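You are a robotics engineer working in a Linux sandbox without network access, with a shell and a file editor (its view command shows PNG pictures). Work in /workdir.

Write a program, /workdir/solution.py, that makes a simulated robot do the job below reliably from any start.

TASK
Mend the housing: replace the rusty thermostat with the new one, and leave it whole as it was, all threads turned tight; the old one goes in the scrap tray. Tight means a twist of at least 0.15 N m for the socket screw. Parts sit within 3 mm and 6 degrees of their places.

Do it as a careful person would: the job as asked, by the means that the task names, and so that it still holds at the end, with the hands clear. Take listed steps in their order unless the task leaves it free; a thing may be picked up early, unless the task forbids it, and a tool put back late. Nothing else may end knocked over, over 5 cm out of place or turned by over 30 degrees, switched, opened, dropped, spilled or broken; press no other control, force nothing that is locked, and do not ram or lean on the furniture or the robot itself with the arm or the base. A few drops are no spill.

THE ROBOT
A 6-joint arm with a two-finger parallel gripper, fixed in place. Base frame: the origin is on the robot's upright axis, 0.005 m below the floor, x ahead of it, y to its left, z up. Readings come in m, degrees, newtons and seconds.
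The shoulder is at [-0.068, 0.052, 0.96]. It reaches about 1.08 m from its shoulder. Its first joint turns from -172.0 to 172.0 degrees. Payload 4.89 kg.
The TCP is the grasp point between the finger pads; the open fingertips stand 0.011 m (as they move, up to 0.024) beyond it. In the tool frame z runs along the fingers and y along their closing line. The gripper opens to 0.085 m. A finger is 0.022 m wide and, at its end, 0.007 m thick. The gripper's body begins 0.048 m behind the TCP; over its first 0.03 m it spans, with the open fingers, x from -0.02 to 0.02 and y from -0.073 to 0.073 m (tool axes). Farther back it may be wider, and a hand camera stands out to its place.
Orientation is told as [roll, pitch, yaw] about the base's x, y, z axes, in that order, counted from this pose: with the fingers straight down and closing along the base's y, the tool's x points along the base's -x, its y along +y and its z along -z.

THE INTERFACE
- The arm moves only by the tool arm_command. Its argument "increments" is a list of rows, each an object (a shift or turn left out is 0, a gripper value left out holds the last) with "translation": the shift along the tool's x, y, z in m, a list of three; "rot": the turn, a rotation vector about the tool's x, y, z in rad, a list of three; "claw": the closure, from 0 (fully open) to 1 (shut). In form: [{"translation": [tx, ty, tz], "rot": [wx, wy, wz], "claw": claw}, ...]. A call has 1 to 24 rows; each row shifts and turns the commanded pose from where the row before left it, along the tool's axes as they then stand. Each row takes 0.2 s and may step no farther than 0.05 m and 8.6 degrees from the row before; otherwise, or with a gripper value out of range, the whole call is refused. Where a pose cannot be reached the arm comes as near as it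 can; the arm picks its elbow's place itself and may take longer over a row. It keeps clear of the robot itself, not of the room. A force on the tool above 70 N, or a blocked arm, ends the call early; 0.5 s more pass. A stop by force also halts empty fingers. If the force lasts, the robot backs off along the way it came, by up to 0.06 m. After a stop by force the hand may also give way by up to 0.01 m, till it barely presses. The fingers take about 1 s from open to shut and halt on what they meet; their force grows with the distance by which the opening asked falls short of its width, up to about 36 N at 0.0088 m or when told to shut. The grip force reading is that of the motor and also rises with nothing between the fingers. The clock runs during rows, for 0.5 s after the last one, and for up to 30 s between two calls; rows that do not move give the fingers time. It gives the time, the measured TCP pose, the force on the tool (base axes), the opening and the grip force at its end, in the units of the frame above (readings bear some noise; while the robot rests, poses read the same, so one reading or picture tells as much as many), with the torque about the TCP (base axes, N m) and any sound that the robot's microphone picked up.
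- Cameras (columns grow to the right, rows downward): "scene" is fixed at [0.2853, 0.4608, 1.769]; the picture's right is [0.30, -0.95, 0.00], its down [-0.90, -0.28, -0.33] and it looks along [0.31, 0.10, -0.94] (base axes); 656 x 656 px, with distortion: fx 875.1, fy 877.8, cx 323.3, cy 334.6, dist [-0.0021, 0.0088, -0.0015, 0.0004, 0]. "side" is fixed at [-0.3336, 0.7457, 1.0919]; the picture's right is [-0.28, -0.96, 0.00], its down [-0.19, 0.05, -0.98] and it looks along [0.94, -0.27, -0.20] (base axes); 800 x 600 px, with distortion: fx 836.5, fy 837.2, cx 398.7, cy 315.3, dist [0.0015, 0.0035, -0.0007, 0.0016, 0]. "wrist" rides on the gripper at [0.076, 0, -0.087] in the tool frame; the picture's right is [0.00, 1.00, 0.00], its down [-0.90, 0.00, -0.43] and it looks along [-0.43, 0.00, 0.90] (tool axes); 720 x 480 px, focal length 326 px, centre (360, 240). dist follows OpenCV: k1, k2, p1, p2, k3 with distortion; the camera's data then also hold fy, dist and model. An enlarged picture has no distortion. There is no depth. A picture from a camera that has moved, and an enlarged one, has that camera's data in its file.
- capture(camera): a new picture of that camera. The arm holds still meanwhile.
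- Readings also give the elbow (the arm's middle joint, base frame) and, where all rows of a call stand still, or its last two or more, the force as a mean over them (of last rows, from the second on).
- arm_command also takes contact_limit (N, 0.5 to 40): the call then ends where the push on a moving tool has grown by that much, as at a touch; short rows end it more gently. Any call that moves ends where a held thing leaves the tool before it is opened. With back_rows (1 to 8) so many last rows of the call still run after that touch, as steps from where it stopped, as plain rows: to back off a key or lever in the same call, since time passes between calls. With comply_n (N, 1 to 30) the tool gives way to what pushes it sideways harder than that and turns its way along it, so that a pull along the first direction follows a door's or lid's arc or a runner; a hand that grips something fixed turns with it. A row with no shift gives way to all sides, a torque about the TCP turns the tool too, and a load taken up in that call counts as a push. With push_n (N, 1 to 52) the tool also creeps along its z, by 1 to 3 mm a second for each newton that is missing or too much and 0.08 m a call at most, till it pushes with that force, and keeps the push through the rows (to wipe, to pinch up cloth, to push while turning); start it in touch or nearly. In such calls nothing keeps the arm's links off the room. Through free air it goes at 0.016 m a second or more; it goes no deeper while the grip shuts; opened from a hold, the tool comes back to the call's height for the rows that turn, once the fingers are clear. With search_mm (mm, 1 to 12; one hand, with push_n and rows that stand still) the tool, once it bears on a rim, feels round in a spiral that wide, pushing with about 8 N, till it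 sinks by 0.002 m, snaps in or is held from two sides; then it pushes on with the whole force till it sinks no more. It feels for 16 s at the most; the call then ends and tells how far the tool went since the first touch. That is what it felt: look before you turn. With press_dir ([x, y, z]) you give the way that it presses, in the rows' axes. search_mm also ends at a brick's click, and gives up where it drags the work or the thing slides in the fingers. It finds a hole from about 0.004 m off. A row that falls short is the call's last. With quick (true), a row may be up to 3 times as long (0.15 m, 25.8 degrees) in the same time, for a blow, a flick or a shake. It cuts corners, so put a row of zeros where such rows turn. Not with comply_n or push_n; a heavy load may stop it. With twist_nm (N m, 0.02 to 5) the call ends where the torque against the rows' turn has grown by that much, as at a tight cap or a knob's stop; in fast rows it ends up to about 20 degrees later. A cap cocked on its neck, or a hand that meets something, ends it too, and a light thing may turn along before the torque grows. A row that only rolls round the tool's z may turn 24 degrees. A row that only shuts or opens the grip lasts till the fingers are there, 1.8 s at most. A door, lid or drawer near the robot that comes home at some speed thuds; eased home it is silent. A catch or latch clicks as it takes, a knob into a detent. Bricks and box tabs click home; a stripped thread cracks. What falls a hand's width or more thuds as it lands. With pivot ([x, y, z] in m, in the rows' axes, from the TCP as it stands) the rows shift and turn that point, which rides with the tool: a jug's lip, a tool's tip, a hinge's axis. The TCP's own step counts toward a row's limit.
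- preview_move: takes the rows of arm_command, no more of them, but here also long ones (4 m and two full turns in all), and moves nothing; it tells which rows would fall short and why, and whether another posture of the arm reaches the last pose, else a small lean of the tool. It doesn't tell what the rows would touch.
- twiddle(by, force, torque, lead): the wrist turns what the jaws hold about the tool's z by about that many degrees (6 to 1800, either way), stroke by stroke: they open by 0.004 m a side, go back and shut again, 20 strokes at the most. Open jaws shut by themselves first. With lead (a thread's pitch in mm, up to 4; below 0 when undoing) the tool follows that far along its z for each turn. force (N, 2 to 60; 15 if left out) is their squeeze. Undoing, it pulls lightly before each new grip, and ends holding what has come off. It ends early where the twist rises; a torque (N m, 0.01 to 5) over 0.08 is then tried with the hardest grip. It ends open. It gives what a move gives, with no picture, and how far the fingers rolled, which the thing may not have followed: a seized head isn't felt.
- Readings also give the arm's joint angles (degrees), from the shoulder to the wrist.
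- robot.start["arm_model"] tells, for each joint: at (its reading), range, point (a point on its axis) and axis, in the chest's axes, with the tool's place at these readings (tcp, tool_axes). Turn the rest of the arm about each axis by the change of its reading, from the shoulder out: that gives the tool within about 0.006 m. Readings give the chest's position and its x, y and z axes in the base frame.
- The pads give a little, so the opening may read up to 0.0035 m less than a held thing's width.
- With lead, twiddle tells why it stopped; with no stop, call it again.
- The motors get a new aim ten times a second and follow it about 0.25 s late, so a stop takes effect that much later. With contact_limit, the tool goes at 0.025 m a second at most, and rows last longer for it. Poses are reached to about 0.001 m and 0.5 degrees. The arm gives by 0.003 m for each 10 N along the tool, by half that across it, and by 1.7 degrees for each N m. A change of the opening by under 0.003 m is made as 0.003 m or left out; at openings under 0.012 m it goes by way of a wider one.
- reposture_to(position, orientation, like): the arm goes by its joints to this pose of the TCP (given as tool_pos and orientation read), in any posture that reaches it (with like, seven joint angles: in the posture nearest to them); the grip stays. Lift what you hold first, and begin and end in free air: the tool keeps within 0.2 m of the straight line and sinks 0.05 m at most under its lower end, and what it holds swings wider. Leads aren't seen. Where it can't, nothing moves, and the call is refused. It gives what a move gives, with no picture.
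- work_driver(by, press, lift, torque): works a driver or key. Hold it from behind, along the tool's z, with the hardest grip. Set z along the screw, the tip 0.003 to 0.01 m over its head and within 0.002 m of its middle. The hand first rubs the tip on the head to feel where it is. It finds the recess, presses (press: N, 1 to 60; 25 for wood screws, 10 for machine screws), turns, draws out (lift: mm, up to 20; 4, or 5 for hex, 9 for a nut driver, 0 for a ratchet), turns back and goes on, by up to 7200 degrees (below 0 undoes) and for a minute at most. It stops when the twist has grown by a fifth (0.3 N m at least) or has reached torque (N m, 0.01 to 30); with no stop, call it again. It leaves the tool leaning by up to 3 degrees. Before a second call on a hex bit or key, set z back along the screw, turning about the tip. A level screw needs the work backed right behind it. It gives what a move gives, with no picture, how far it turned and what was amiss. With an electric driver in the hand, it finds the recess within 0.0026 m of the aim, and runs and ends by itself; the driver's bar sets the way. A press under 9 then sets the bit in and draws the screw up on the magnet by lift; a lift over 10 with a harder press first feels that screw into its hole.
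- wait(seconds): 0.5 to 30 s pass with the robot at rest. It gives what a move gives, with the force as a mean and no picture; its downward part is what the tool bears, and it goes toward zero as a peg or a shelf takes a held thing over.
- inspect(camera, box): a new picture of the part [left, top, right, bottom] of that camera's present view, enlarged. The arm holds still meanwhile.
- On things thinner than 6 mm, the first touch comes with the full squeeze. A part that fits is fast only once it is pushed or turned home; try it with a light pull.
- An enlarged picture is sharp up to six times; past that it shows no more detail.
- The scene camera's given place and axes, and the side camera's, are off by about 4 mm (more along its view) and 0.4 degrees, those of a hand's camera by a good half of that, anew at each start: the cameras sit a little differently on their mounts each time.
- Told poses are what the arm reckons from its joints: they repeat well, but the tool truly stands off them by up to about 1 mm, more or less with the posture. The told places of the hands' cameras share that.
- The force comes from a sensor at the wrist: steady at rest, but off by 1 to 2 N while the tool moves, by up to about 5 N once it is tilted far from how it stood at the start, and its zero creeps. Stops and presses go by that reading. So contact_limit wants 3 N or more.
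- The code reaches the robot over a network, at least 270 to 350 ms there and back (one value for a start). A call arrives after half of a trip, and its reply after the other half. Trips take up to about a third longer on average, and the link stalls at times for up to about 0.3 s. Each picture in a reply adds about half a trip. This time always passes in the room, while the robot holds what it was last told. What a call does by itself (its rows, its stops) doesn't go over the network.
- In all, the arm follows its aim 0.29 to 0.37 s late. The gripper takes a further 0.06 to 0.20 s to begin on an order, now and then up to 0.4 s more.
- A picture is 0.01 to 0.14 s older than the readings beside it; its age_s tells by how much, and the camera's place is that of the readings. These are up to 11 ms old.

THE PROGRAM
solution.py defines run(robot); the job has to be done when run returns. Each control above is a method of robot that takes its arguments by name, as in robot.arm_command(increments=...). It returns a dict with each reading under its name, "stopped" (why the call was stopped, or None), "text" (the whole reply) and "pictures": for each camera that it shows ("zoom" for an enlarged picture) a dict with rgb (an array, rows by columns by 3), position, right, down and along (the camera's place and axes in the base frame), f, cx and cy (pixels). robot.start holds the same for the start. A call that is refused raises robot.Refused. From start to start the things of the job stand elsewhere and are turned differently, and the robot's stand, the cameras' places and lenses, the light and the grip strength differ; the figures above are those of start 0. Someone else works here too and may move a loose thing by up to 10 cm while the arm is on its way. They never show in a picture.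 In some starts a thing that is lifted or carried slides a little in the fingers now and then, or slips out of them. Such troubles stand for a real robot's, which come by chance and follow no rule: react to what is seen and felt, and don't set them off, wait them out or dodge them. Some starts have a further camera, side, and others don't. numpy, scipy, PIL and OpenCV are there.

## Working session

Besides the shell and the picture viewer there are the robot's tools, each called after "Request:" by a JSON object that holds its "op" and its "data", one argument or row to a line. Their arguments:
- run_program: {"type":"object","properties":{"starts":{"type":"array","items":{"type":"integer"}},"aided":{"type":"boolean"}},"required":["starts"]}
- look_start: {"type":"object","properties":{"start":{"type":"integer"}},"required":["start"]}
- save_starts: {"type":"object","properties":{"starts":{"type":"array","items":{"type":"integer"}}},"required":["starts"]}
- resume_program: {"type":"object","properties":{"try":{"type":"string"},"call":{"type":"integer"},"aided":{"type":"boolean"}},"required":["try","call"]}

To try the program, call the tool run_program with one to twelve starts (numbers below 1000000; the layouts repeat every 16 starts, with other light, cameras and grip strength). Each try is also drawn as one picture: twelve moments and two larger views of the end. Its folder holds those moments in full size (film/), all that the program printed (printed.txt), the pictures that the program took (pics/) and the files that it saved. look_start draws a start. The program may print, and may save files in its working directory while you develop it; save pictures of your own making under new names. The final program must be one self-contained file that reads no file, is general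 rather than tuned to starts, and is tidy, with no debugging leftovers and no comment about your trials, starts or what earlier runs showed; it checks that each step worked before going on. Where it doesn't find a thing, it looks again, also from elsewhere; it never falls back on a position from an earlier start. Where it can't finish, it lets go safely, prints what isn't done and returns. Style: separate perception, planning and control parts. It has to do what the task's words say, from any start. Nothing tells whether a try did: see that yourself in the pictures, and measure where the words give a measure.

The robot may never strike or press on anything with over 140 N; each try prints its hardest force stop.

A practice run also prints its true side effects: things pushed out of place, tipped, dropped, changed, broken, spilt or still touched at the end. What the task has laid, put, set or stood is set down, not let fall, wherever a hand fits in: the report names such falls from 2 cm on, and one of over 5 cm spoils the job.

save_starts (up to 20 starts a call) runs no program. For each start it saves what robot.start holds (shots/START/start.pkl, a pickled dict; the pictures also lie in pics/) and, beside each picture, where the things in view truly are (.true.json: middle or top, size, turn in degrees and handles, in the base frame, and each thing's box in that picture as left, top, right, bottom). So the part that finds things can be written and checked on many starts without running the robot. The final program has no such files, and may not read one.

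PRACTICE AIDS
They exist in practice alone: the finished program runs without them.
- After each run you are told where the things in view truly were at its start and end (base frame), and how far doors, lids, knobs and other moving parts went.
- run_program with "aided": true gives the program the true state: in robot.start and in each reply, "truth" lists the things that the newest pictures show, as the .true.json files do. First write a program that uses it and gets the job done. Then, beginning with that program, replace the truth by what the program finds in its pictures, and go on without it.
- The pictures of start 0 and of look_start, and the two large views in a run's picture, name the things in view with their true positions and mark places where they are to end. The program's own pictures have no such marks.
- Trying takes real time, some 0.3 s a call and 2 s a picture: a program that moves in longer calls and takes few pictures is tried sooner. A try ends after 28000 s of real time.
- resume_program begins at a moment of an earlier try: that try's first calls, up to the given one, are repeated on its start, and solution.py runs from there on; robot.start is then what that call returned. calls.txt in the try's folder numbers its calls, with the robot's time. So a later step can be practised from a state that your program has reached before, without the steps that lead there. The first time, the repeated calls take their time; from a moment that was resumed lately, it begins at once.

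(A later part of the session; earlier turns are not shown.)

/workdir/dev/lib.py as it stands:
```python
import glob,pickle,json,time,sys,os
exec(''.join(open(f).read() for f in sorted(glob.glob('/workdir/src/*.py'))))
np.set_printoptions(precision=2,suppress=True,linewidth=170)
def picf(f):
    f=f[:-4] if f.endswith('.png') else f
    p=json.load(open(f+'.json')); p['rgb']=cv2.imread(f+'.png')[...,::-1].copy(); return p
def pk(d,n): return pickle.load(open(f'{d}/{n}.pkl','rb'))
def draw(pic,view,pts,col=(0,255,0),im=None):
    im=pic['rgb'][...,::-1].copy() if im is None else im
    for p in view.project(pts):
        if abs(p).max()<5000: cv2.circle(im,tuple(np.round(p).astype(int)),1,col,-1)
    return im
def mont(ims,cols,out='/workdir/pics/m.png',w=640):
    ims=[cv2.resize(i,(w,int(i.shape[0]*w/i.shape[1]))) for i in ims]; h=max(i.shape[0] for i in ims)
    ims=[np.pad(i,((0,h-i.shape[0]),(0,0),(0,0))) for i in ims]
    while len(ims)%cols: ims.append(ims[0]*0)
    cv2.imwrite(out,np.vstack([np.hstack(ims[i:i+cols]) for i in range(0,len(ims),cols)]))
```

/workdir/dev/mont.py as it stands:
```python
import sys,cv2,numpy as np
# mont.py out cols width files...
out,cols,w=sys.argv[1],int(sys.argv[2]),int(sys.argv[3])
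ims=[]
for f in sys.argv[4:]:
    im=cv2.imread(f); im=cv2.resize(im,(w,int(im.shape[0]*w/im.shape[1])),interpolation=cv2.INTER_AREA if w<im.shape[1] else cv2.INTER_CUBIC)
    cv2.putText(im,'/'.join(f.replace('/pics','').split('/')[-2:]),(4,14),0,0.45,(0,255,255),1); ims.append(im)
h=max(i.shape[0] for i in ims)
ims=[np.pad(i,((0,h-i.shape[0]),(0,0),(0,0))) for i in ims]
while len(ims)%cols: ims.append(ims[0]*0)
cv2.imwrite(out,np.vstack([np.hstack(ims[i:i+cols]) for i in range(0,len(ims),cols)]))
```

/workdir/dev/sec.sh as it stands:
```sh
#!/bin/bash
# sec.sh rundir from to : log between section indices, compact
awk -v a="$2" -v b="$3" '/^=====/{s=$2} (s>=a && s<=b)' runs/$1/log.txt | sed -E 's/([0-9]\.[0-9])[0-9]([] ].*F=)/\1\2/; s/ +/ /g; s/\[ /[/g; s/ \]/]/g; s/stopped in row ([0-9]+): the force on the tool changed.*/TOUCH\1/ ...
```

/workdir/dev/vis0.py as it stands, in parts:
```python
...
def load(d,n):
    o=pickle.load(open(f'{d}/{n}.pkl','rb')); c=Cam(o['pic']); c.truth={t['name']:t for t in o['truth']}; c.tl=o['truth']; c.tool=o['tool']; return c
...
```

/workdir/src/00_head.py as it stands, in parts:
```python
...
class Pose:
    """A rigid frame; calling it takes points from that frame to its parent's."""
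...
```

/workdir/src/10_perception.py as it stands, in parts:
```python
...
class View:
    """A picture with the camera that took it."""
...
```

```bash
cd /workdir && dev/sec.sh 013_start19 4 5 | tail -42 | cut -c1-150; echo; dev/sec.sh 013_start0 9 9 | cut -c1-150
```

```text
111 t=346.2 arm [4, 4.0] p=[-47.4 0.27 102.5] y=37.9 tl=0.2 F=[0.38 -1.62 0.6] T=[0.01 0.02 0.02] w=12.7 g=19.1 TOUCH4
112 t=347.4 arm [1] p=[-47.4 0.27 102.5] y=37.9 tl=0.2 F=[0.14 0.14 -3.7] T=[0.02 -0.01 0.01] w=12.7 g=19.4 
113 t=350.1 arm [6] p=[-47.8 -0.37 102.6] y=-38.1 tl=0.2 F=[0.56 0.15 -0.2] T=[-0.02 0.06 0.] w=19.9 g=0.1 
114 t=352.7 arm [6] p=[-47.4 -0.01 103.1] y=38.0 tl=0.2 F=[0.71 -0.13 -2.7] T=[0.02 0.06 0.02] w=13.2 g=18.2 
 * socket screw [-47.74 -0.3 71.9] yaw 159 tilt 0 [57.9 85.9]
115 t=354.2 arm [4, 4.0] p=[-47.4 -0.01 103.1] y=37.9 tl=0.2 F=[0.72 -0.98 -0.1] T=[-0.03 0.04 0.02] w=13.2 g=18.2 TOUCH3
116 t=355.4 arm [1] p=[-47.4 -0.01 103.1] y=37.9 tl=0.2 F=[0.28 0.15 -2.] T=[0.01 0.02 -0.01] w=13.2 g=18.1 
117 t=357.7 arm [6] p=[-47.3 0.27 102.6] y=-38.0 tl=0.2 F=[-0.14 -0. 0.4] T=[0.01 -0.04 0.] w=20.4 g=0.0 
118 t=360.2 arm [6] p=[-47.4 -0.16 102.8] y=38.1 tl=0.4 F=[-0.28 -0.29 -3.7] T=[0.06 -0.08 0.01] w=12.7 g=17.8 
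 * socket screw [-47.74 -0.3 71.9] yaw -125 tilt 0 [57.9 85.9]
119 t=361.9 arm [4, 4.0] p=[-47.4 -0.16 102.8] y=38.1 tl=0.4 F=[-0.32 -1.77 -0.4] T=[0. -0.1 0.01] w=12.7 g=17.9 TOUCH4
120 t=363.1 arm [1] p=[-47.4 -0.16 102.8] y=38.1 tl=0.4 F=[-0.28 -0.43 -2.2] T=[0.04 -0.06 0.] w=12.7 g=18.1 
121 t=365.4 arm [6] p=[-47.3 -0.08 102.7] y=-38.3 tl=0.4 F=[0.28 0. 0.2] T=[0.01 0.01 0.02] w=19.9 g=0.1 
122 t=367.9 arm [6] p=[-47.3 -0.08 103.1] y=38.1 tl=0.4 F=[-0.06 -0.35 -2.7] T=[0.04 -0.03 0.04] w=13.2 g=20.5 
 * socket screw [-47.74 -0.3 71.9] yaw -48 tilt 0 [57.9 85.9]
123 t=369.5 arm [4, 4.0] p=[-47.3 -0.08 103.1] y=38.0 tl=0.4 F=[-0.05 -1.34 0.2] T=[0.01 -0.04 0.02] w=13.2 g=20.5 TOUCH4
124 t=370.7 arm [1] p=[-47.3 -0.08 103.1] y=38.0 tl=0.4 F=[-0.21 -0.07 -1.8] T=[0.03 -0.03 0.02] w=13.2 g=20.6 
125 t=373.2 arm [6] p=[-47.3 -0.01 103.1] y=-38.1 tl=0.4 F=[0.08 -0.64 0.2] T=[0.11 -0.03 0.02] w=19.6 g=0.0 
126 t=375.8 arm [6] p=[-47.5 0.2 104.2] y=38.0 tl=0.3 F=[0.22 -0.49 -0.2] T=[0.09 0.01 0.] w=12.7 g=19.4 
 * socket screw [-48.46 0.39 73.9] yaw 27 tilt 0 [59.9 87.9]
127 t=377.5 arm [4, 4.0] p=[-47.4 0.27 108.6] y=38.0 tl=0.3 F=[0.16 -0.85 -0.5] T=[0.13 0.01 0.] w=12.7 g=19.5 
 * socket screw [-47.74 -0.3 77.9] yaw 27 tilt 0 [63.9 91.9]
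===== 5 park -1
128 t=379.8 arm [7, 4.0] p=[-47.5 0.06 122.] y=38.0 tl=0.3 F=[0.7 0.15 0.1] T=[-0.01 0.08 0.] w=12.7 g=19.2 
 * socket screw [-47.74 -0.3 90.9] yaw 27 tilt 0 [76.9 104.9]
129 t=381.2 arm [2] p=[-47.4 0.13 174.8] y=38.0 tl=0.3 F=[0.56 0.15 0.3] T=[-0.01 0.05 -0.01] w=12.7 g=19.1 
 * socket screw [-47.74 -0.3 143.9] yaw 27 tilt 0 [129.9 157.9]
130 inspect {'camera': 'wrist', 'box': [308, 221, 409, 327]}
131 t=382.8 arm [1] p=[-47.4 -0.01 175.] y=38.0 tl=0.3 F=[0.54 0.04 0.02] T=[0.01 0.05 -0.01] w=12.7 g=19.0 
132 t=384.9 arm [6] p=[147.0 14.72 173.9] y=0.0 tl=0.3 F=[-0.27 -0.71 0.1] T=[0.11 -0.08 0.01] w=12.7 g=19.5 
 * socket screw [145.06 15.11 143.9] yaw -12 tilt 6 [128.9 158.9]
133 t=387.0 arm [5] p=[146.9 14.71 67.7] y=0.1 tl=0.3 F=[-0.06 -0.35 -0.2] T=[0.06 -0.05 0.] w=12.7 g=18.5 
 * socket screw [145.06 15.11 36.9] yaw -11 tilt 6 [22.9 51.9]
134 t=388.1 arm [1] p=[146.8 14.92 68.1] y=0.1 tl=0.4 F=[0.51 -0.63 0.7] T=[0.12 0.04 0.01] w=12.7 g=19.4 
 * socket screw [145.06 15.11 37.9] yaw -12 tilt 7 [22.9 52.9]
135 t=389.3 arm [1] p=[147.1 14.86 68.9] y=-0.4 tl=0.3 F=[0.79 -0.48 -0.1] T=[0.08 0.07 0.01] w=12.7 g=19.2 
 * socket screw [145.06 15.11 38.9] yaw -12 tilt 6 [23.9 52.9]
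136 t=390.4 arm [1] p=[146.8 15.21 68.] y=0.1 tl=0.4 F=[0.57 -0.27 0.2] T=[0.05 0.06 0.01] w=12.7 g=19.1 
 * socket screw [145.06 15.11 37.9] yaw -11 tilt 6 [22.9 52.9]
137 t=392.6 arm [8, 4.0] p=[146.9 15. 61.9] y=0.1 tl=0.3 F=[0.29 -0.42 1.4] T=[0.11 0. 0.01] w=12.7 g=19.2 TOUCH7
 * socket screw [145.06 15.11 31.9] yaw -12 tilt 6 [16.9 46.9]
set_down True 15.4

===== 9 outlet on
179 t=484.0 arm [4] p=[-0.2 0.44 175.51] y=-0.1 tl=0.2 F=[-0.72 0.05 -0.1] T=[-0.02 -0.11 -0.02] w=30.4 g=0.0 
180 t=487.4 arm [12] p=[0.1 -119.63 174.91] y=90.1 tl=0.3 F=[0.22 -0.04 0.7] T=[0. 0.02 0.01] w=70.3 g=0.0 
181 t=488.6 arm [1] p=[-0.1 -120.02 150.01] y=89.9 tl=0.2 F=[-0.05 0.42 0.8] T=[-0.08 -0.02 0.03] w=70.3 g=0.1 
182 inspect {'camera': 'wrist', 'box': [244, 96, 472, 241]}
outlet [-0.12 -0.93 0.33] 0.023022172016183617
183 t=490.4 arm [1] p=[-0.3 -120.18 175.71] y=89.9 tl=0.2 F=[0.91 -0.46 0.3] T=[0.05 0.11 -0.02] w=70.3 g=0.0 
184 t=492.2 arm [1] p=[-0.1 -141.47 175.41] y=89.9 tl=0.2 F=[0.19 0.74 0.8] T=[-0.11 0.02 0.] w=55.2 g=0.1 
185 t=493.8 arm [3] p=[-0.2 -141.04 100.01] y=89.9 tl=0.2 F=[-0.17 0.26 0.1] T=[-0.05 -0.03 0.02] w=55.2 g=0.0 
 * water outlet [79.91 -134.14 36.41] yaw -2 tilt 0 [0.41 72.41]
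186 t=495.0 arm [1] p=[-0.2 -141.26 100.11] y=89.9 tl=0.2 F=[0.18 0.24 0.4] T=[-0.05 0.02 0.01] w=55.2 g=0.1 
187 t=496.2 arm [1] p=[-0.1 -140.89 100.11] y=90.4 tl=0.4 F=[-0.4 -0.19 0.6] T=[0.01 -0.07 0.02] w=55.2 g=0.0 
188 t=497.4 arm [1] p=[0.2 -140.41 100.01] y=89.9 tl=0.2 F=[-0.18 -0.24 1.3] T=[0.01 -0.03 0.] w=55.2 g=0.1 
189 t=501.0 arm [13, 4.0] p=[0.2 -140.41 74.81] y=89.9 tl=0.2 F=[0.33 0.25 0.6] T=[-0.05 0.05 0.03] w=55.2 g=0.2 
190 t=503.4 arm [3] p=[0.1 -140.35 74.91] y=89.9 tl=0.2 F=[0.27 0.21 0.52] T=[-0.04 0.02 0.03] w=0.0 g=29.2 
```

```bash
cd /workdir && dev/sec.sh 013_start18 11 12 | cut -c1-330 | grep -v "^[0-9]* t=[0-9.]* arm \[1\]" | awk 'NR>10 && (NR<48 || NR>66)'
```

```text
 * socket screw [177.28 13.79 146.1] yaw -144 tilt 2 [132.1 160.1]
266 inspect {'camera': 'wrist', 'box': [315, 231, 414, 335]}
268 t=767.6 arm [24] p=[66.3 1.9 175.1] y=-173.3 tl=0.2 F=[0.41 0.6 -1.] T=[-0.05 0.03 0.] w=13.2 g=30.2 
 * socket screw [66.15 1.85 146.1] yaw 43 tilt 2 [132.1 160.1]
269 t=769.4 arm [4] p=[47.6 -1.23 175.6] y=-142.0 tl=0.1 F=[0.06 0.7 -1.2] T=[-0.07 -0.01 0.] w=13.2 g=30.1 
 * socket screw [46.69 -1.36 146.1] yaw 74 tilt 2 [132.1 160.1]
270 t=770.9 arm [3] p=[47.5 -0.8 123.3] y=-142.1 tl=0.3 F=[-0.5 0.76 -0.2] T=[-0.08 -0.08 0.] w=13.2 g=30.4 
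 * socket screw [47.46 -0.72 94.1] yaw 74 tilt 2 [80.1 108.1]
 * socket screw [48.22 -0.08 95.1] yaw 74 tilt 2 [80.1 109.1]
 * socket screw [46.82 0.05 94.1] yaw 74 tilt 2 [80.1 109.1]
274 t=776.7 arm [7, 4.0] p=[47.1 -0.34 113.6] y=-142.1 tl=0.3 F=[0.42 -0.04 -0.4] T=[0.04 0.05 0.01] w=13.2 g=29.9 
 * socket screw [46.82 0.05 84.1] yaw 74 tilt 2 [70.1 99.1]
275 t=780.4 arm [15, 4.0] p=[47.6 0.11 101.8] y=-141.6 tl=0.2 F=[-0.08 -0.06 0.] T=[0.05 -0.04 -0.01] w=13.2 g=29.7 TOUCH14
 * socket screw [48.22 -0.08 72.1] yaw 74 tilt 0 [58.1 86.1]
set_down True -1.7
276 t=782.1 arm [3] p=[47.6 0.11 101.8] y=-141.6 tl=0.2 F=[-0.09 -0.01 -0.43] T=[0.07 -0.02 0.01] w=19.6 g=0.0 
277 inspect {'camera': 'wrist', 'box': [315, 231, 414, 335]}
278 t=783.9 arm [2] p=[47.7 0.18 98.5] y=-141.6 tl=0.2 F=[0.01 0.14 -0.2] T=[0.02 -0.01 0.01] w=19.6 g=0.1 
279 t=786.5 arm [6] p=[47.7 0.46 98.3] y=142.3 tl=0.2 F=[0.42 0.74 2.7] T=[-0.03 0.02 0.01] w=12.8 g=17.6 
 * socket screw [48.22 -0.08 72.1] yaw -2 tilt 0 [58.1 86.1]
280 t=788.8 arm [6] p=[47.6 0.19 98.2] y=-141.5 tl=0.2 F=[-0.21 0.87 -0.9] T=[-0.09 -0.05 0.] w=19.6 g=0.1 
281 t=791.4 arm [6] p=[47.7 0.46 98.] y=142.0 tl=0.2 F=[-0.36 0.74 2.] T=[-0.04 -0.09 0.01] w=12.8 g=17.2 
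 * socket screw [48.22 -0.08 72.1] yaw -78 tilt 0 [58.1 86.1]
282 t=793.9 arm [6] p=[47.7 0.3 98.7] y=-141.7 tl=0.2 F=[-0.06 0.86 -0.8] T=[-0.09 -0.02 0.01] w=19.6 g=0.2 
283 t=796.5 arm [6] p=[47.9 0.37 98.4] y=142.1 tl=0.3 F=[-0. 0.78 1.2] T=[-0.07 -0.04 0.01] w=12.8 g=21.4 
 * socket screw [48.22 -0.08 71.1] yaw -154 tilt 0 [57.1 85.1]
284 t=798.8 arm [6] p=[47.8 0.02 98.2] y=-141.6 tl=0.2 F=[0.1 0.35 -0.7] T=[-0.01 0. 0.01] w=20.0 g=0.1 
285 t=801.3 arm [6] p=[47.8 0.24 98.2] y=142.1 tl=0.1 F=[-0.55 0.19 1.9] T=[0.03 -0.11 0.03] w=12.8 g=18.0 
 * socket screw [48.22 -0.08 71.1] yaw 129 tilt 0 [57.1 85.1]
286 t=803.7 arm [6] p=[47.7 0.04 98.7] y=-141.8 tl=0.1 F=[-0.35 0.1 -0.8] T=[0.03 -0.07 0.01] w=20.0 g=0.0 
287 t=805.8 arm [6] p=[47.8 0.16 98.2] y=142.5 tl=0.1 F=[0.2 -0.09 2.6] T=[-0.11 0. 0.03] w=13.2 g=17.8 
 * socket screw [48.22 -0.08 71.1] yaw 53 tilt 0 [57.1 85.1]
288 t=814.2 arm [24] p=[47.8 0.38 96.4] y=142.5 tl=0.2 F=[-0.37 0.6 -1.3] T=[-0.05 -0.08 0.01] w=12.8 g=20.9 
 * socket screw [48.22 -0.08 70.1] yaw -99 tilt 0 [56.1 84.1]
289 t=821.9 arm [24] p=[47.7 0.32 95.9] y=142.1 tl=0.1 F=[0.06 0.7 -1.1] T=[-0.06 -0.02 0.01] w=12.8 g=18.0 
 * socket screw [48.22 -0.08 70.1] yaw 108 tilt 0 [56.1 84.1]
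290 t=829.9 arm [24] p=[47.7 0.3 95.9] y=142.2 tl=0.2 F=[-0.03 -0.28 -0.7] T=[0.08 -0.04 0.01] w=12.8 g=22.1 
300 t=908.1 arm [24] p=[47.5 0.69 97.6] y=142.1 tl=0.3 F=[0.08 0.85 1.9] T=[-0.03 -0.06 0.06] w=12.8 g=19.7 
 * socket screw [48.22 -0.08 65.1] yaw 67 tilt 0 [51.1 79.1]
301 t=916.0 arm [24] p=[47.7 0.46 97.6] y=142.1 tl=0.2 F=[-0.12 0.29 1.9] T=[-0.02 -0.08 0.05] w=12.8 g=17.3 
302 t=923.6 arm [24] p=[47.7 0.3 97.6] y=142.2 tl=0.1 F=[-0.09 -0.2 1.3] T=[-0.01 -0.07 0.11] w=12.8 g=18.6 
 * socket screw [48.22 -0.08 65.1] yaw 66 tilt 0 [51.1 79.1]
303 t=925.3 arm [3] p=[47.7 0.18 95.9] y=142.2 tl=0.1 F=[-0.37 -0.12 -0.61] T=[0.06 -0.08 0.] w=19.6 g=0.0 
===== 12 tighten
304 t=927.0 arm [4] p=[47.7 0.32 174.5] y=142.2 tl=0.1 F=[-0.68 0.35 -1.1] T=[-0.02 -0.1 0.] w=19.6 g=0.1 
305 t=929.4 arm [7] p=[218.5 16.58 174.7] y=90.4 tl=0.3 F=[-0.1 0.44 -1.2] T=[-0.05 -0.04 0.] w=39.6 g=0.0 
310 t=937.9 arm [15, 4.0] p=[219.2 15.6 125.4] y=90.1 tl=0.2 F=[-0.15 0.65 -0.7] T=[-0.06 -0.05 0.01] w=39.6 g=0.1 
311 t=940.1 arm [3] p=[219.2 15.6 125.5] y=90.1 tl=0.2 F=[0.1 0.47 -0.68] T=[-0.02 -0.04 0.01] w=18.0 g=29.9 
312 t=942.2 arm [6] p=[219.1 15.75 205.3] y=90.1 tl=0.2 F=[-0.46 1.18 -2.3] T=[-0.14 -0.09 0.] w=18.0 g=30.1 
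 * hex key [219.28 14.95 152.1] yaw 90 tilt 0 [97.1 208.1]
313 t=944.3 arm [6] p=[48.3 -49.58 205.3] y=90.1 tl=0.2 F=[-0.79 0.64 -1.5] T=[-0.07 -0.12 0.] w=18.0 g=29.7 
 * hex key [48.62 -50.53 153.1] yaw 90 tilt 0 [98.1 208.1]
 * hex key [48.62 -50.53 152.1] yaw 90 tilt 0 [97.1 207.1]
315 t=946.9 arm [2] p=[47.4 0.7 205.] y=90.1 tl=0.2 F=[-0.1 0.44 -1.2] T=[-0.04 -0.03 0.] w=18.0 g=29.8 
 * hex key [48.22 -0.08 152.1] yaw 90 tilt 0 [97.1 207.1]
 * hex key [48.22 -0.08 138.1] yaw 90 tilt 0 [83.1 193.1]
 * hex key [48.86 -0.85 139.1] yaw 90 tilt 0 [84.1 194.1]
 * hex key [48.1 -1.49 138.1] yaw 90 tilt 0 [83.1 194.1]
 * hex key [47.58 0.69 138.1] yaw 90 tilt 1 [83.1 194.1]
320 t=973.0 wor [360, 10, 5, 0.5] p=[48.3 0.41 181.3] y=12.2 tl=0.4 F=[-0.58 0.69 -0.9] T=[-0.08 -0.09 0.01] w=18.0 g=30.0 the twist has grown
 TEXT turned: 16.0
stopped: the twist has grown
 * socket screw [48.22 -0.08 65.1] yaw 48 tilt 0 [51.1 79.1]
 * hex key [48.22 -0.08 129.1] yaw 13 tilt 0 [74.1 184.1]
321 t=974.6 arm [3] p=[48.3 0.41 181.3] y=12.3 tl=0.4 F=[-0.79 0.87 -1.26] T=[-0.09 -0.11 0.01] w=18.0 g=29.8 
322 t=976.5 arm [5] p=[48.1 0.28 204.6] y=12.3 tl=0.4 F=[-0.18 0.37 -2.5] T=[-0.03 -0.05 0.] w=18.0 g=29.3 
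 * hex key [48.22 -0.08 152.1] yaw 13 tilt 0 [97.1 207.1]
323 t=979.5 arm [10] p=[47.2 -49.69 204.5] y=90.0 tl=0.3 F=[-0.53 1.25 -1.9] T=[-0.16 -0.07 0.] w=18.0 g=29.8 
 * hex key [47.86 -51.17 152.1] yaw 91 tilt 0 [97.1 207.1]
324 t=981.0 arm [3] p=[-49.7 -50.49 204.4] y=89.9 tl=0.4 F=[-0.28 0.81 -1.4] T=[-0.08 -0.06 0.] w=18.0 g=29.6 
 * hex key [-48.68 -50.94 152.1] yaw 91 tilt 0 [97.1 207.1]
326 t=983.6 arm [2] p=[-48.9 -0.29 204.2] y=89.9 tl=0.3 F=[-0.29 0.67 -1.8] T=[-0.04 -0.07 0.01] w=18.0 g=29.8 
 * hex key [-48.44 -1.26 152.1] yaw 91 tilt 0 [96.1 207.1]
 * hex key [-48.44 -1.26 137.1] yaw 91 tilt 0 [82.1 193.1]
 * hex key [-47.68 -0.62 138.1] yaw 91 tilt 1 [83.1 194.1]
 * hex key [-47.68 -0.62 138.1] yaw 91 tilt 1 [83.1 193.1]
 * hex key [-47.68 -0.62 139.1] yaw 91 tilt 0 [84.1 194.1]
331 t=1009.1 wor [360, 10, 5, 0.5] p=[-47.9 -0.03 181.2] y=27.0 tl=0.6 F=[-0.31 0.52 -0.2] T=[-0.09 -0.03 0.] w=18.0 g=29.6 the twist has grown
 TEXT turned: 16.0
stopped: the twist has grown
 * socket screw [-48.32 0.15 65.1] yaw 2 tilt 0 [51.1 79.1]
 * hex key [-47.68 -0.62 129.1] yaw 28 tilt 0 [74.1 184.1]
332 t=1010.7 arm [3] p=[-47.9 0.04 181.2] y=27.2 tl=0.6 F=[-0.28 0.52 -0.99] T=[-0.11 -0.08 0.] w=18.0 g=30.0 
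 * hex key [-48.32 0.15 129.1] yaw 28 tilt 0 [74.1 184.1]
333 t=1012.6 arm [5] p=[-47.8 -0.11 205.1] y=27.1 tl=0.6 F=[-0.53 1.25 -2.3] T=[-0.14 -0.09 -0.02] w=18.0 g=30.1 
 * hex key [-48.32 0.15 153.1] yaw 28 tilt 0 [98.1 208.1]
334 t=1015.2 arm [8] p=[-47.6 -49.97 204.8] y=89.8 tl=0.2 F=[-0.51 1.4 -2.3] T=[-0.18 -0.06 0.02] w=18.0 g=30.2 
 * hex key [-47.28 -51.07 152.1] yaw 91 tilt 0 [97.1 208.1]
335 t=1017.3 arm [6] p=[101.0 -50.59 204.4] y=45.0 tl=0.4 F=[-0.09 1.36 -2.1] T=[-0.17 -0.03 0.] w=18.0 g=29.8 
 * hex key [100.48 -50.25 152.1] yaw 46 tilt 1 [96.1 207.1]
 * hex key [99.71 -50.9 152.1] yaw 46 tilt 1 [96.1 207.1]
337 t=1020.6 arm [6] p=[219.0 14.26 204.] y=0.0 tl=0.4 F=[-0.5 0.76 -2.] T=[-0.09 -0.11 0.] w=18.0 g=30.6 
 * hex key [218.51 14.31 152.1] yaw 1 tilt 0 [96.1 207.1]
338 t=1022.0 arm [2] p=[219.0 14.76 159.9] y=0.1 tl=0.4 F=[-0.26 0.31 -1.7] T=[-0.02 -0.06 0.] w=18.0 g=29.9 
 * hex key [218.51 14.31 107.1] yaw 1 tilt 0 [52.1 163.1]
 * hex key [218.51 14.31 107.1] yaw 0 tilt 1 [51.1 162.1]
 * hex key [219.28 14.95 107.1] yaw 1 tilt 1 [52.1 163.1]
 * hex key [217.87 15.08 108.1] yaw 1 tilt 0 [53.1 163.1]
342 t=1029.7 arm [17, 4.0] p=[218.7 15.43 135.] y=0.1 tl=0.4 F=[0.05 0.56 -1.3] T=[-0.01 -0.13 0.01] w=18.0 g=29.6 
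 * hex key [218.64 15.72 83.1] yaw 1 tilt 0 [28.1 138.1]
343 t=1033.2 arm [15, 4.0] p=[218.8 15.77 124.9] y=0.1 tl=0.4 F=[0.09 0.99 -0.6] T=[-0.1 -0.02 0.02] w=18.0 g=29.9 TOUCH13
 * hex key [218.64 15.72 73.1] yaw 1 tilt 0 [18.1 128.1]
set_down True -0.1
344 t=1035.2 arm [3] p=[218.4 14.03 124.9] y=0.1 tl=0.3 F=[-0.09 1.01 -1.05] T=[-0.14 -0.07 0.01] w=40.0 g=0.1 
 * hex key [219.28 14.95 73.1] yaw 1 tilt 0 [18.1 128.1]
```

```bash
cd /workdir && dev/sec.sh 013_start17 12 12 | cut -c1-200 | tail -32; grep -H "set_down" runs/013_*/log.txt | awk '{printf "%s ", $3} END{print ""}'; cat >> dev/lib.py <<'EOF'
def views(run):
    """the pictures of a run with the state at which they were taken"""
    d='/workdir/runs/'+run; out=[]
    js=[(f[:-5],json.load(open(f))) for f in sorted(glob.glob(d+'/pics/*.json')) if 'true' not in f]
    with open(d+'/views.pkl','rb') as f:
        while True:
            try: v=pickle.load(f)
            except EOFError: break
            m=[n for n,j in js if np.allclose(j['position'],v['pos'],atol=1e-6) and j['f']==v['f'] and j['cx']==v['cx'] and j.get('age_s')==v['age']]
            if not m: continue
            v['file']=m[-1]; v['run']=run
            for k in('H','hand','err'): v[k]=Pose(*v[k])
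            out.append(v)
    return out
def vw(v):
    p=picf(v['file']); w=View(p,Pose() if v['file'].endswith(('scene','side')) else v['err']); w.pic=p; return w
def lab(v,im=None):
    im=cv2.imread(v['file']+'.png') if im is None else im
    cv2.putText(im,f"{v['run']} {v['n']}",(4,16),0,0.55,(0,255,255),1); return im
EOF
python3 - <<'EOF'
exec(open('dev/lib.py').read())
ims=[lab(v) for r in('013_start19','013_start18') for v in views(r) if {'park_screw','fit_screw'}&set(v['stack'])]
mont(ims[:12],3)
EOF
```

```text
 * hex key [-48. -3.03 137.72] yaw 91 tilt 2 [81.72 194.72]
330 t=985.1 arm [1] p=[-48.5 0.46 190.72] y=89.7 tl=0.4 F=[0.21 0.6 0.3] T=[-0.08 0.06 0.01] w=18.0 g=39.1 
 * hex key [-49.41 -3.2 137.72] yaw 90 tilt 2 [81.72 194.72]
331 t=986.2 arm [1] p=[-47.9 0.25 190.92] y=90.2 tl=0.2 F=[0.12 0.16 -0.1] T=[-0.03 0.05 0.01] w=18.0 g=38.4 
 * hex key [-48. -3.03 138.72] yaw 91 tilt 2 [81.72 194.72]
332 t=1049.0 wor [360, 10, 5, 0.5] p=[-47.7 0.06 181.12] y=154.8 tl=1.6 F=[-0.17 0.26 1.4] T=[-0.13 0.09 0.01] w=18.0 g=38.6 the twist has grown
 TEXT turned: 115.0
stopped: the twist has grown
 * socket screw [-48.34 -0.22 64.72] yaw 6 tilt 0 [50.72 78.72]
 * hex key [-46.15 -0.67 128.72] yaw 156 tilt 3 [72.72 185.72]
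333 t=1050.6 arm [3] p=[-47.8 0.13 181.12] y=155.0 tl=1.6 F=[-0.06 0.31 0.81] T=[-0.13 0.01 0.01] w=18.0 g=39.2 
 * hex key [-46.15 -0.67 128.72] yaw 156 tilt 2 [72.72 185.72]
334 t=1052.6 arm [5] p=[-47.9 0.11 205.12] y=155.0 tl=1.6 F=[0.45 0.41 -0.2] T=[-0.05 0.09 0.02] w=18.0 g=38.4 
 * hex key [-46.15 -0.67 152.72] yaw 156 tilt 2 [95.72 209.72]
335 t=1055.4 arm [9] p=[-47.4 -50.39 205.12] y=90.5 tl=0.2 F=[0.37 0.47 0.] T=[-0.09 0.08 0.03] w=18.0 g=38.8 
 * hex key [-47.6 -54.25 152.72] yaw 91 tilt 1 [96.72 208.72]
336 t=1057.7 arm [6] p=[100.7 -49.83 205.02] y=45.5 tl=0.1 F=[-0.22 0.69 -0.3] T=[-0.11 -0.04 0.01] w=18.0 g=39.3 
 * hex key [97.48 -52.63 152.72] yaw 46 tilt 1 [97.72 208.72]
337 t=1058.9 arm [1] p=[100.7 -49.89 204.82] y=45.5 tl=0.1 F=[0.17 0.28 -0.03] T=[-0.07 0.03 0.01] w=18.0 g=38.6 
338 t=1061.0 arm [6] p=[219.8 16.63 205.42] y=0.3 tl=0.1 F=[0.54 0.21 -0.4] T=[-0.05 0.09 0.01] w=18.0 g=38.6 
 * hex key [215.32 16.24 153.72] yaw 1 tilt 1 [97.72 208.72]
339 t=1062.4 arm [2] p=[219.6 16.26 160.92] y=0.5 tl=0.1 F=[0.16 -0.12 0.] T=[0.01 0.03 0.01] w=18.0 g=39.1 
 * hex key [215.32 16.24 108.72] yaw 1 tilt 1 [52.72 164.72]
340 t=1063.7 arm [1] p=[219.3 15.22 159.92] y=-0.1 tl=0.1 F=[0.52 0.99 0.2] T=[-0.16 0.07 0.01] w=18.0 g=39.1 
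 * hex key [214.7 15.45 107.72] yaw 1 tilt 1 [52.72 163.72]
341 t=1064.8 arm [1] p=[219.3 15.22 159.62] y=-0.0 tl=0.1 F=[0.7 0.72 0.2] T=[-0.11 0.1 0.01] w=18.0 g=39.2 
 * hex key [214.7 15.45 107.72] yaw 1 tilt 1 [51.72 162.72]
342 t=1066.0 arm [1] p=[218.6 15.5 160.72] y=-0.0 tl=0.5 F=[0.87 0.46 0.] T=[-0.09 0.13 0.] w=18.0 g=38.8 
 * hex key [214.7 15.45 108.72] yaw 1 tilt 1 [52.72 164.72]
343 t=1068.7 arm [17, 4.0] p=[218.3 15.53 151.12] y=-0.0 tl=0.4 F=[0.29 0.53 0.8] T=[-0.04 0.08 0.02] w=18.0 g=38.2 TOUCH9
 * hex key [214.7 15.45 98.72] yaw 1 tilt 1 [42.72 154.72]
set_down True 26.1
2.1 2.4 0.8 -0.1 0.1 2.1 1.7 0.5 0.0 1.1 2.2 -3.0 -3.0 26.1 1.5 1.0 0.3 -0.4 0.7 0.3 -2.5 -1.7 -0.1 2.0 15.4 
```

View /workdir/pics/m.png

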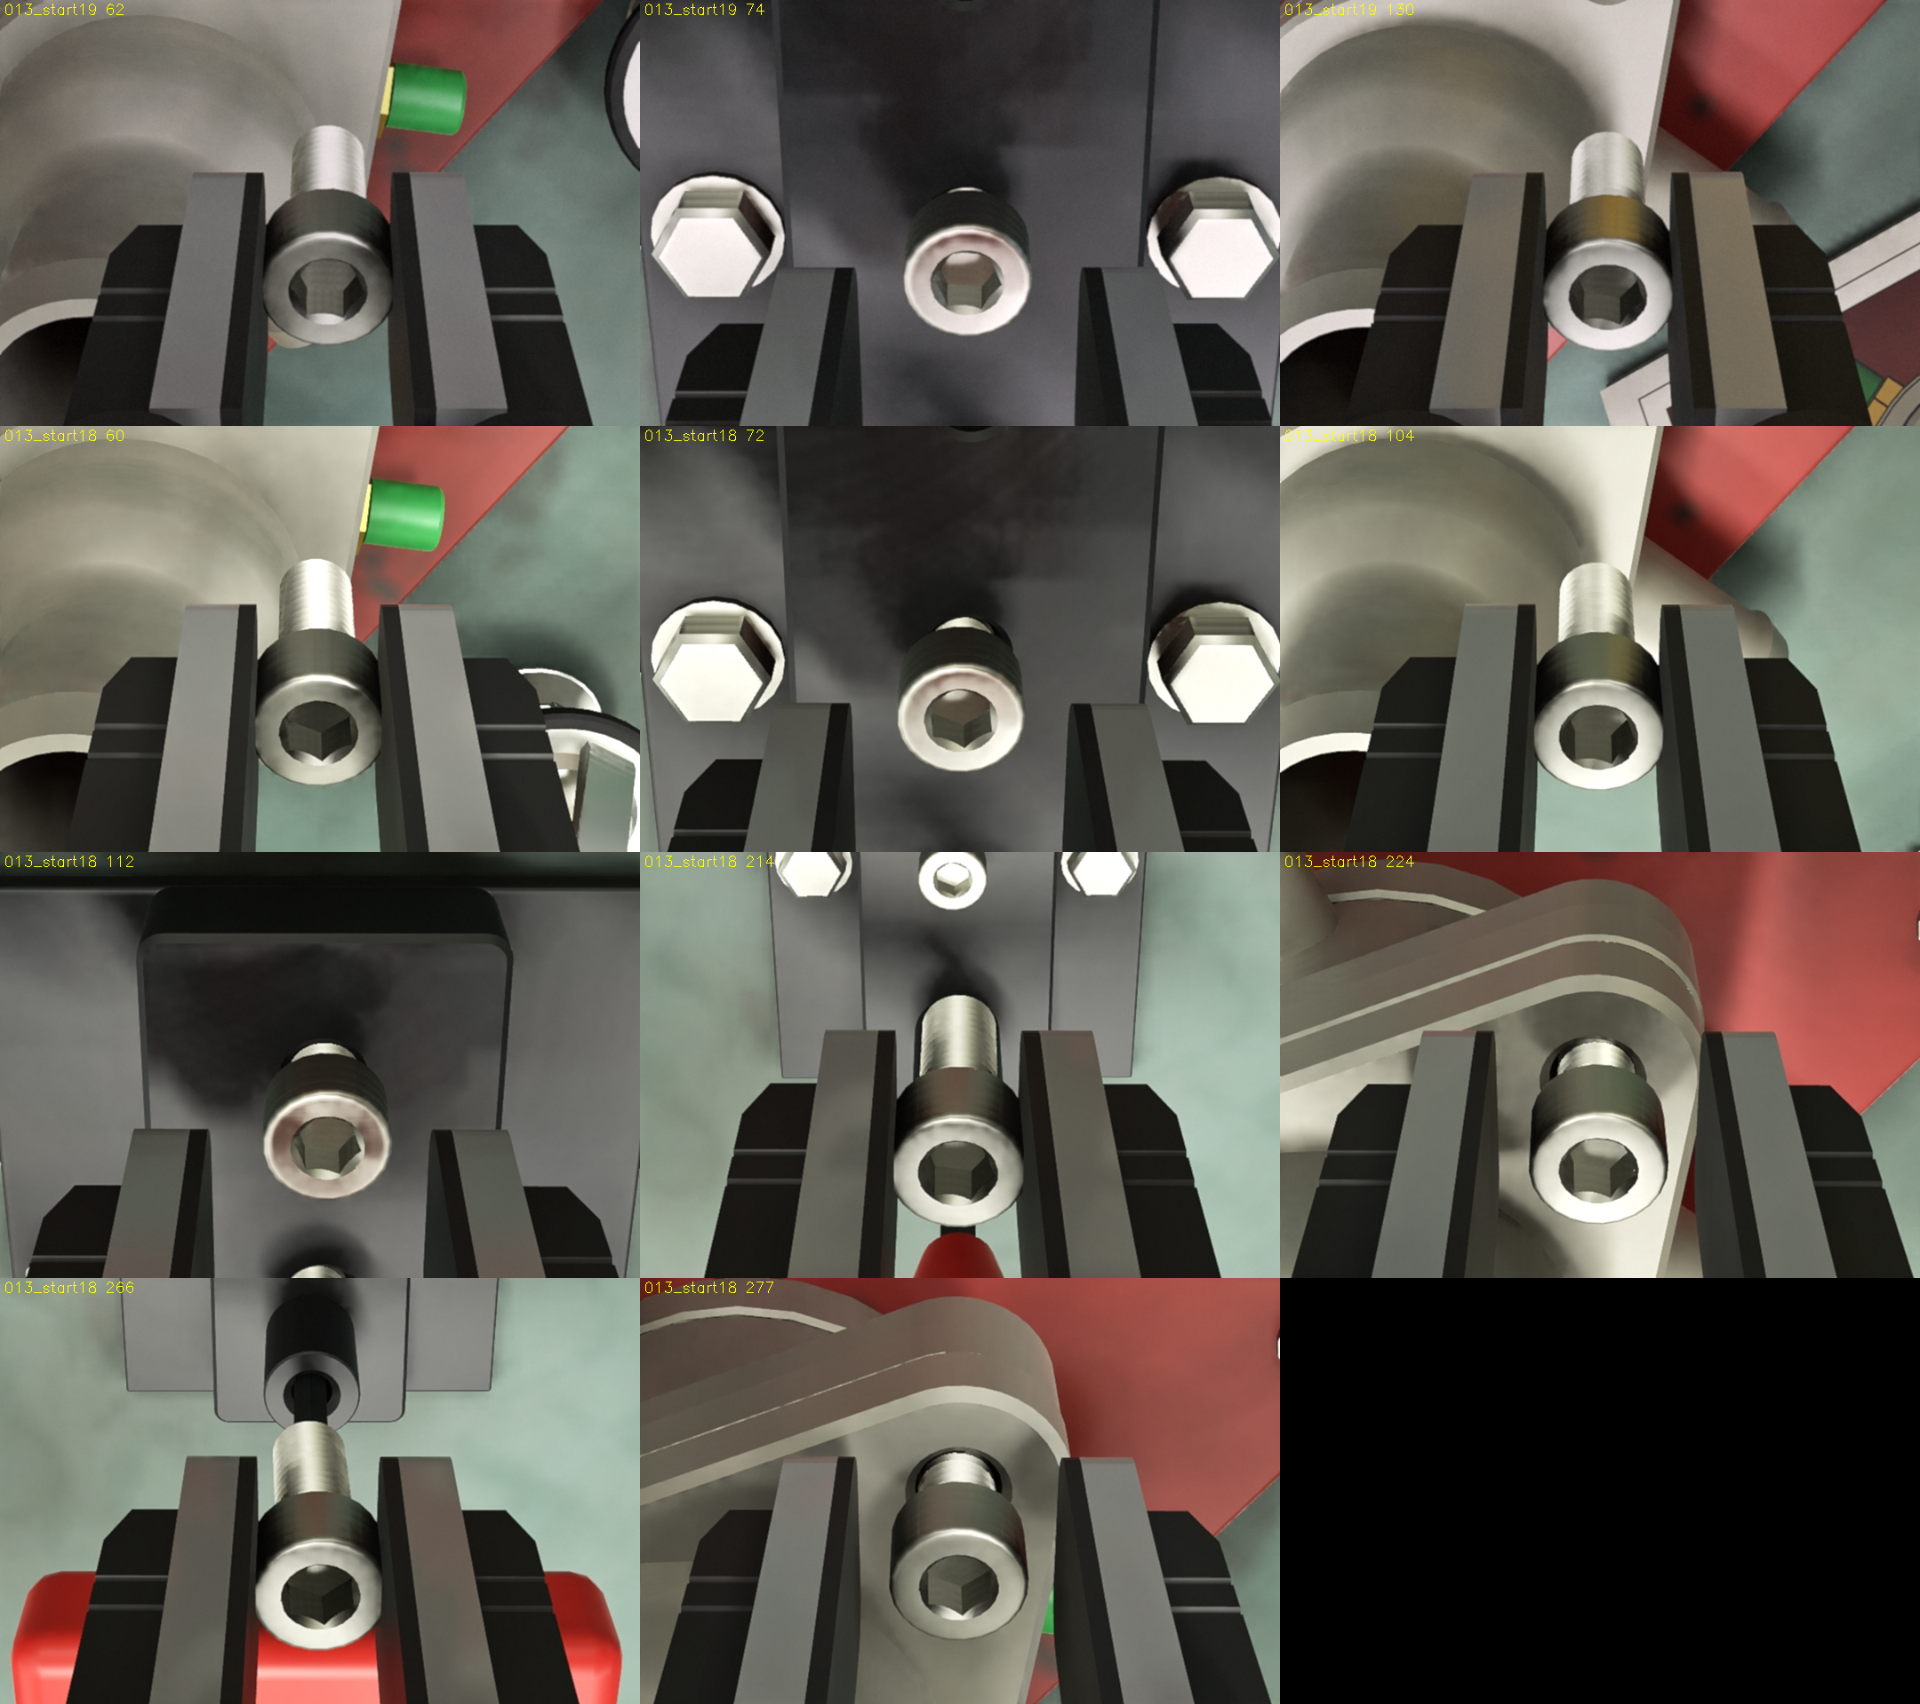

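```bash
cd /workdir && dev/sec.sh 013_start17 12 12 | cut -c1-140 | grep -B1 -E "hex key|TEXT" | head -44 | tail -30; d=runs/003_start0; python3 dev/mont.py pics/m.png 3 640 $d/k0.png $d/k1.png $d/k2.png $d/k2z.png $d/k3z.png $d/s1.png
```

```text
319 t=946.7 arm [1] p=[47.7 -0.02 190.92] y=89.6 tl=0.3 F=[0. 0. -0.4] T=[-0.02 0. 0.] w=18.0 g=38.6 
 * hex key [47.42 -3.05 138.72] yaw 90 tilt 3 [81.72 195.72]
320 t=947.9 arm [1] p=[47.6 -0.18 190.72] y=90.1 tl=0.4 F=[-0.06 -0.08 0.1] T=[0.01 0.01 0.02] w=18.0 g=38.2 
 * hex key [47.42 -3.05 137.72] yaw 90 tilt 3 [81.72 194.72]
321 t=969.2 wor [360, 10, 5, 0.5] p=[50.1 -0.6 181.42] y=18.1 tl=0.6 F=[0.85 0.6 1.9] T=[-0.13 0.05 0.02] w=18.0 g=38.9 the twist has grown
 TEXT turned: 16.0
--
 * socket screw [47.87 -0.86 64.72] yaw -8 tilt 0 [50.72 78.72]
 * hex key [46.47 -1.03 128.72] yaw 19 tilt 2 [72.72 185.72]
--
323 t=972.8 arm [5] p=[49.8 -0.63 204.92] y=18.1 tl=0.5 F=[0.07 0.58 -0.4] T=[-0.1 0.02 0.01] w=18.0 g=38.8 
 * hex key [46.47 -1.03 152.72] yaw 19 tilt 2 [95.72 208.72]
324 t=975.8 arm [10] p=[48.4 -49.93 204.82] y=90.2 tl=0.2 F=[-0.05 0.42 0.] T=[-0.09 0. 0.03] w=18.0 g=38.4 
 * hex key [47.66 -52.87 152.72] yaw 91 tilt 2 [95.72 208.72]
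325 t=978.2 arm [3] p=[-46.8 -49.89 204.62] y=90.2 tl=0.2 F=[0.2 0.1 0.] T=[-0.03 0.05 0.] w=18.0 g=38.9 
 * hex key [-46.98 -53.47 151.72] yaw 91 tilt 2 [95.72 208.72]
326 t=980.2 arm [1] p=[-47.9 -50.52 204.52] y=90.2 tl=0.1 F=[0.3 0.21 -0.11] T=[-0.09 0.05 0.01] w=18.0 g=38.9 
 * hex key [-48.38 -53.63 151.72] yaw 91 tilt 2 [95.72 208.72]
327 t=981.6 arm [2] p=[-47.8 -0.45 204.52] y=90.2 tl=0.2 F=[0.34 0.11 -0.2] T=[-0.03 0.05 0.02] w=18.0 g=38.7 
 * hex key [-48.62 -3.82 151.72] yaw 91 tilt 2 [95.72 208.72]
328 t=982.8 arm [1] p=[-47.7 -0.58 191.22] y=90.2 tl=0.2 F=[0.09 0.44 0.1] T=[-0.08 0.04 0.01] w=18.0 g=39.3 
 * hex key [-48.62 -3.82 138.72] yaw 91 tilt 2 [82.72 194.72]
329 t=983.9 arm [1] p=[-47.6 0.28 190.52] y=90.2 tl=0.2 F=[-0.05 0.42 0.3] T=[-0.08 0.01 0.04] w=18.0 g=39.0 
 * hex key [-48. -3.03 137.72] yaw 91 tilt 2 [81.72 194.72]
330 t=985.1 arm [1] p=[-48.5 0.46 190.72] y=89.7 tl=0.4 F=[0.21 0.6 0.3] T=[-0.08 0.06 0.01] w=18.0 g=39.1 
 * hex key [-49.41 -3.2 137.72] yaw 90 tilt 2 [81.72 194.72]
331 t=986.2 arm [1] p=[-47.9 0.25 190.92] y=90.2 tl=0.2 F=[0.12 0.16 -0.1] T=[-0.03 0.05 0.01] w=18.0 g=38.4 
 * hex key [-48. -3.03 138.72] yaw 91 tilt 2 [81.72 194.72]
332 t=1049.0 wor [360, 10, 5, 0.5] p=[-47.7 0.06 181.12] y=154.8 tl=1.6 F=[-0.17 0.26 1.4] T=[-0.13 0.09 0.01] w=18.0 g=38.6 the twist has g
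 TEXT turned: 115.0
```

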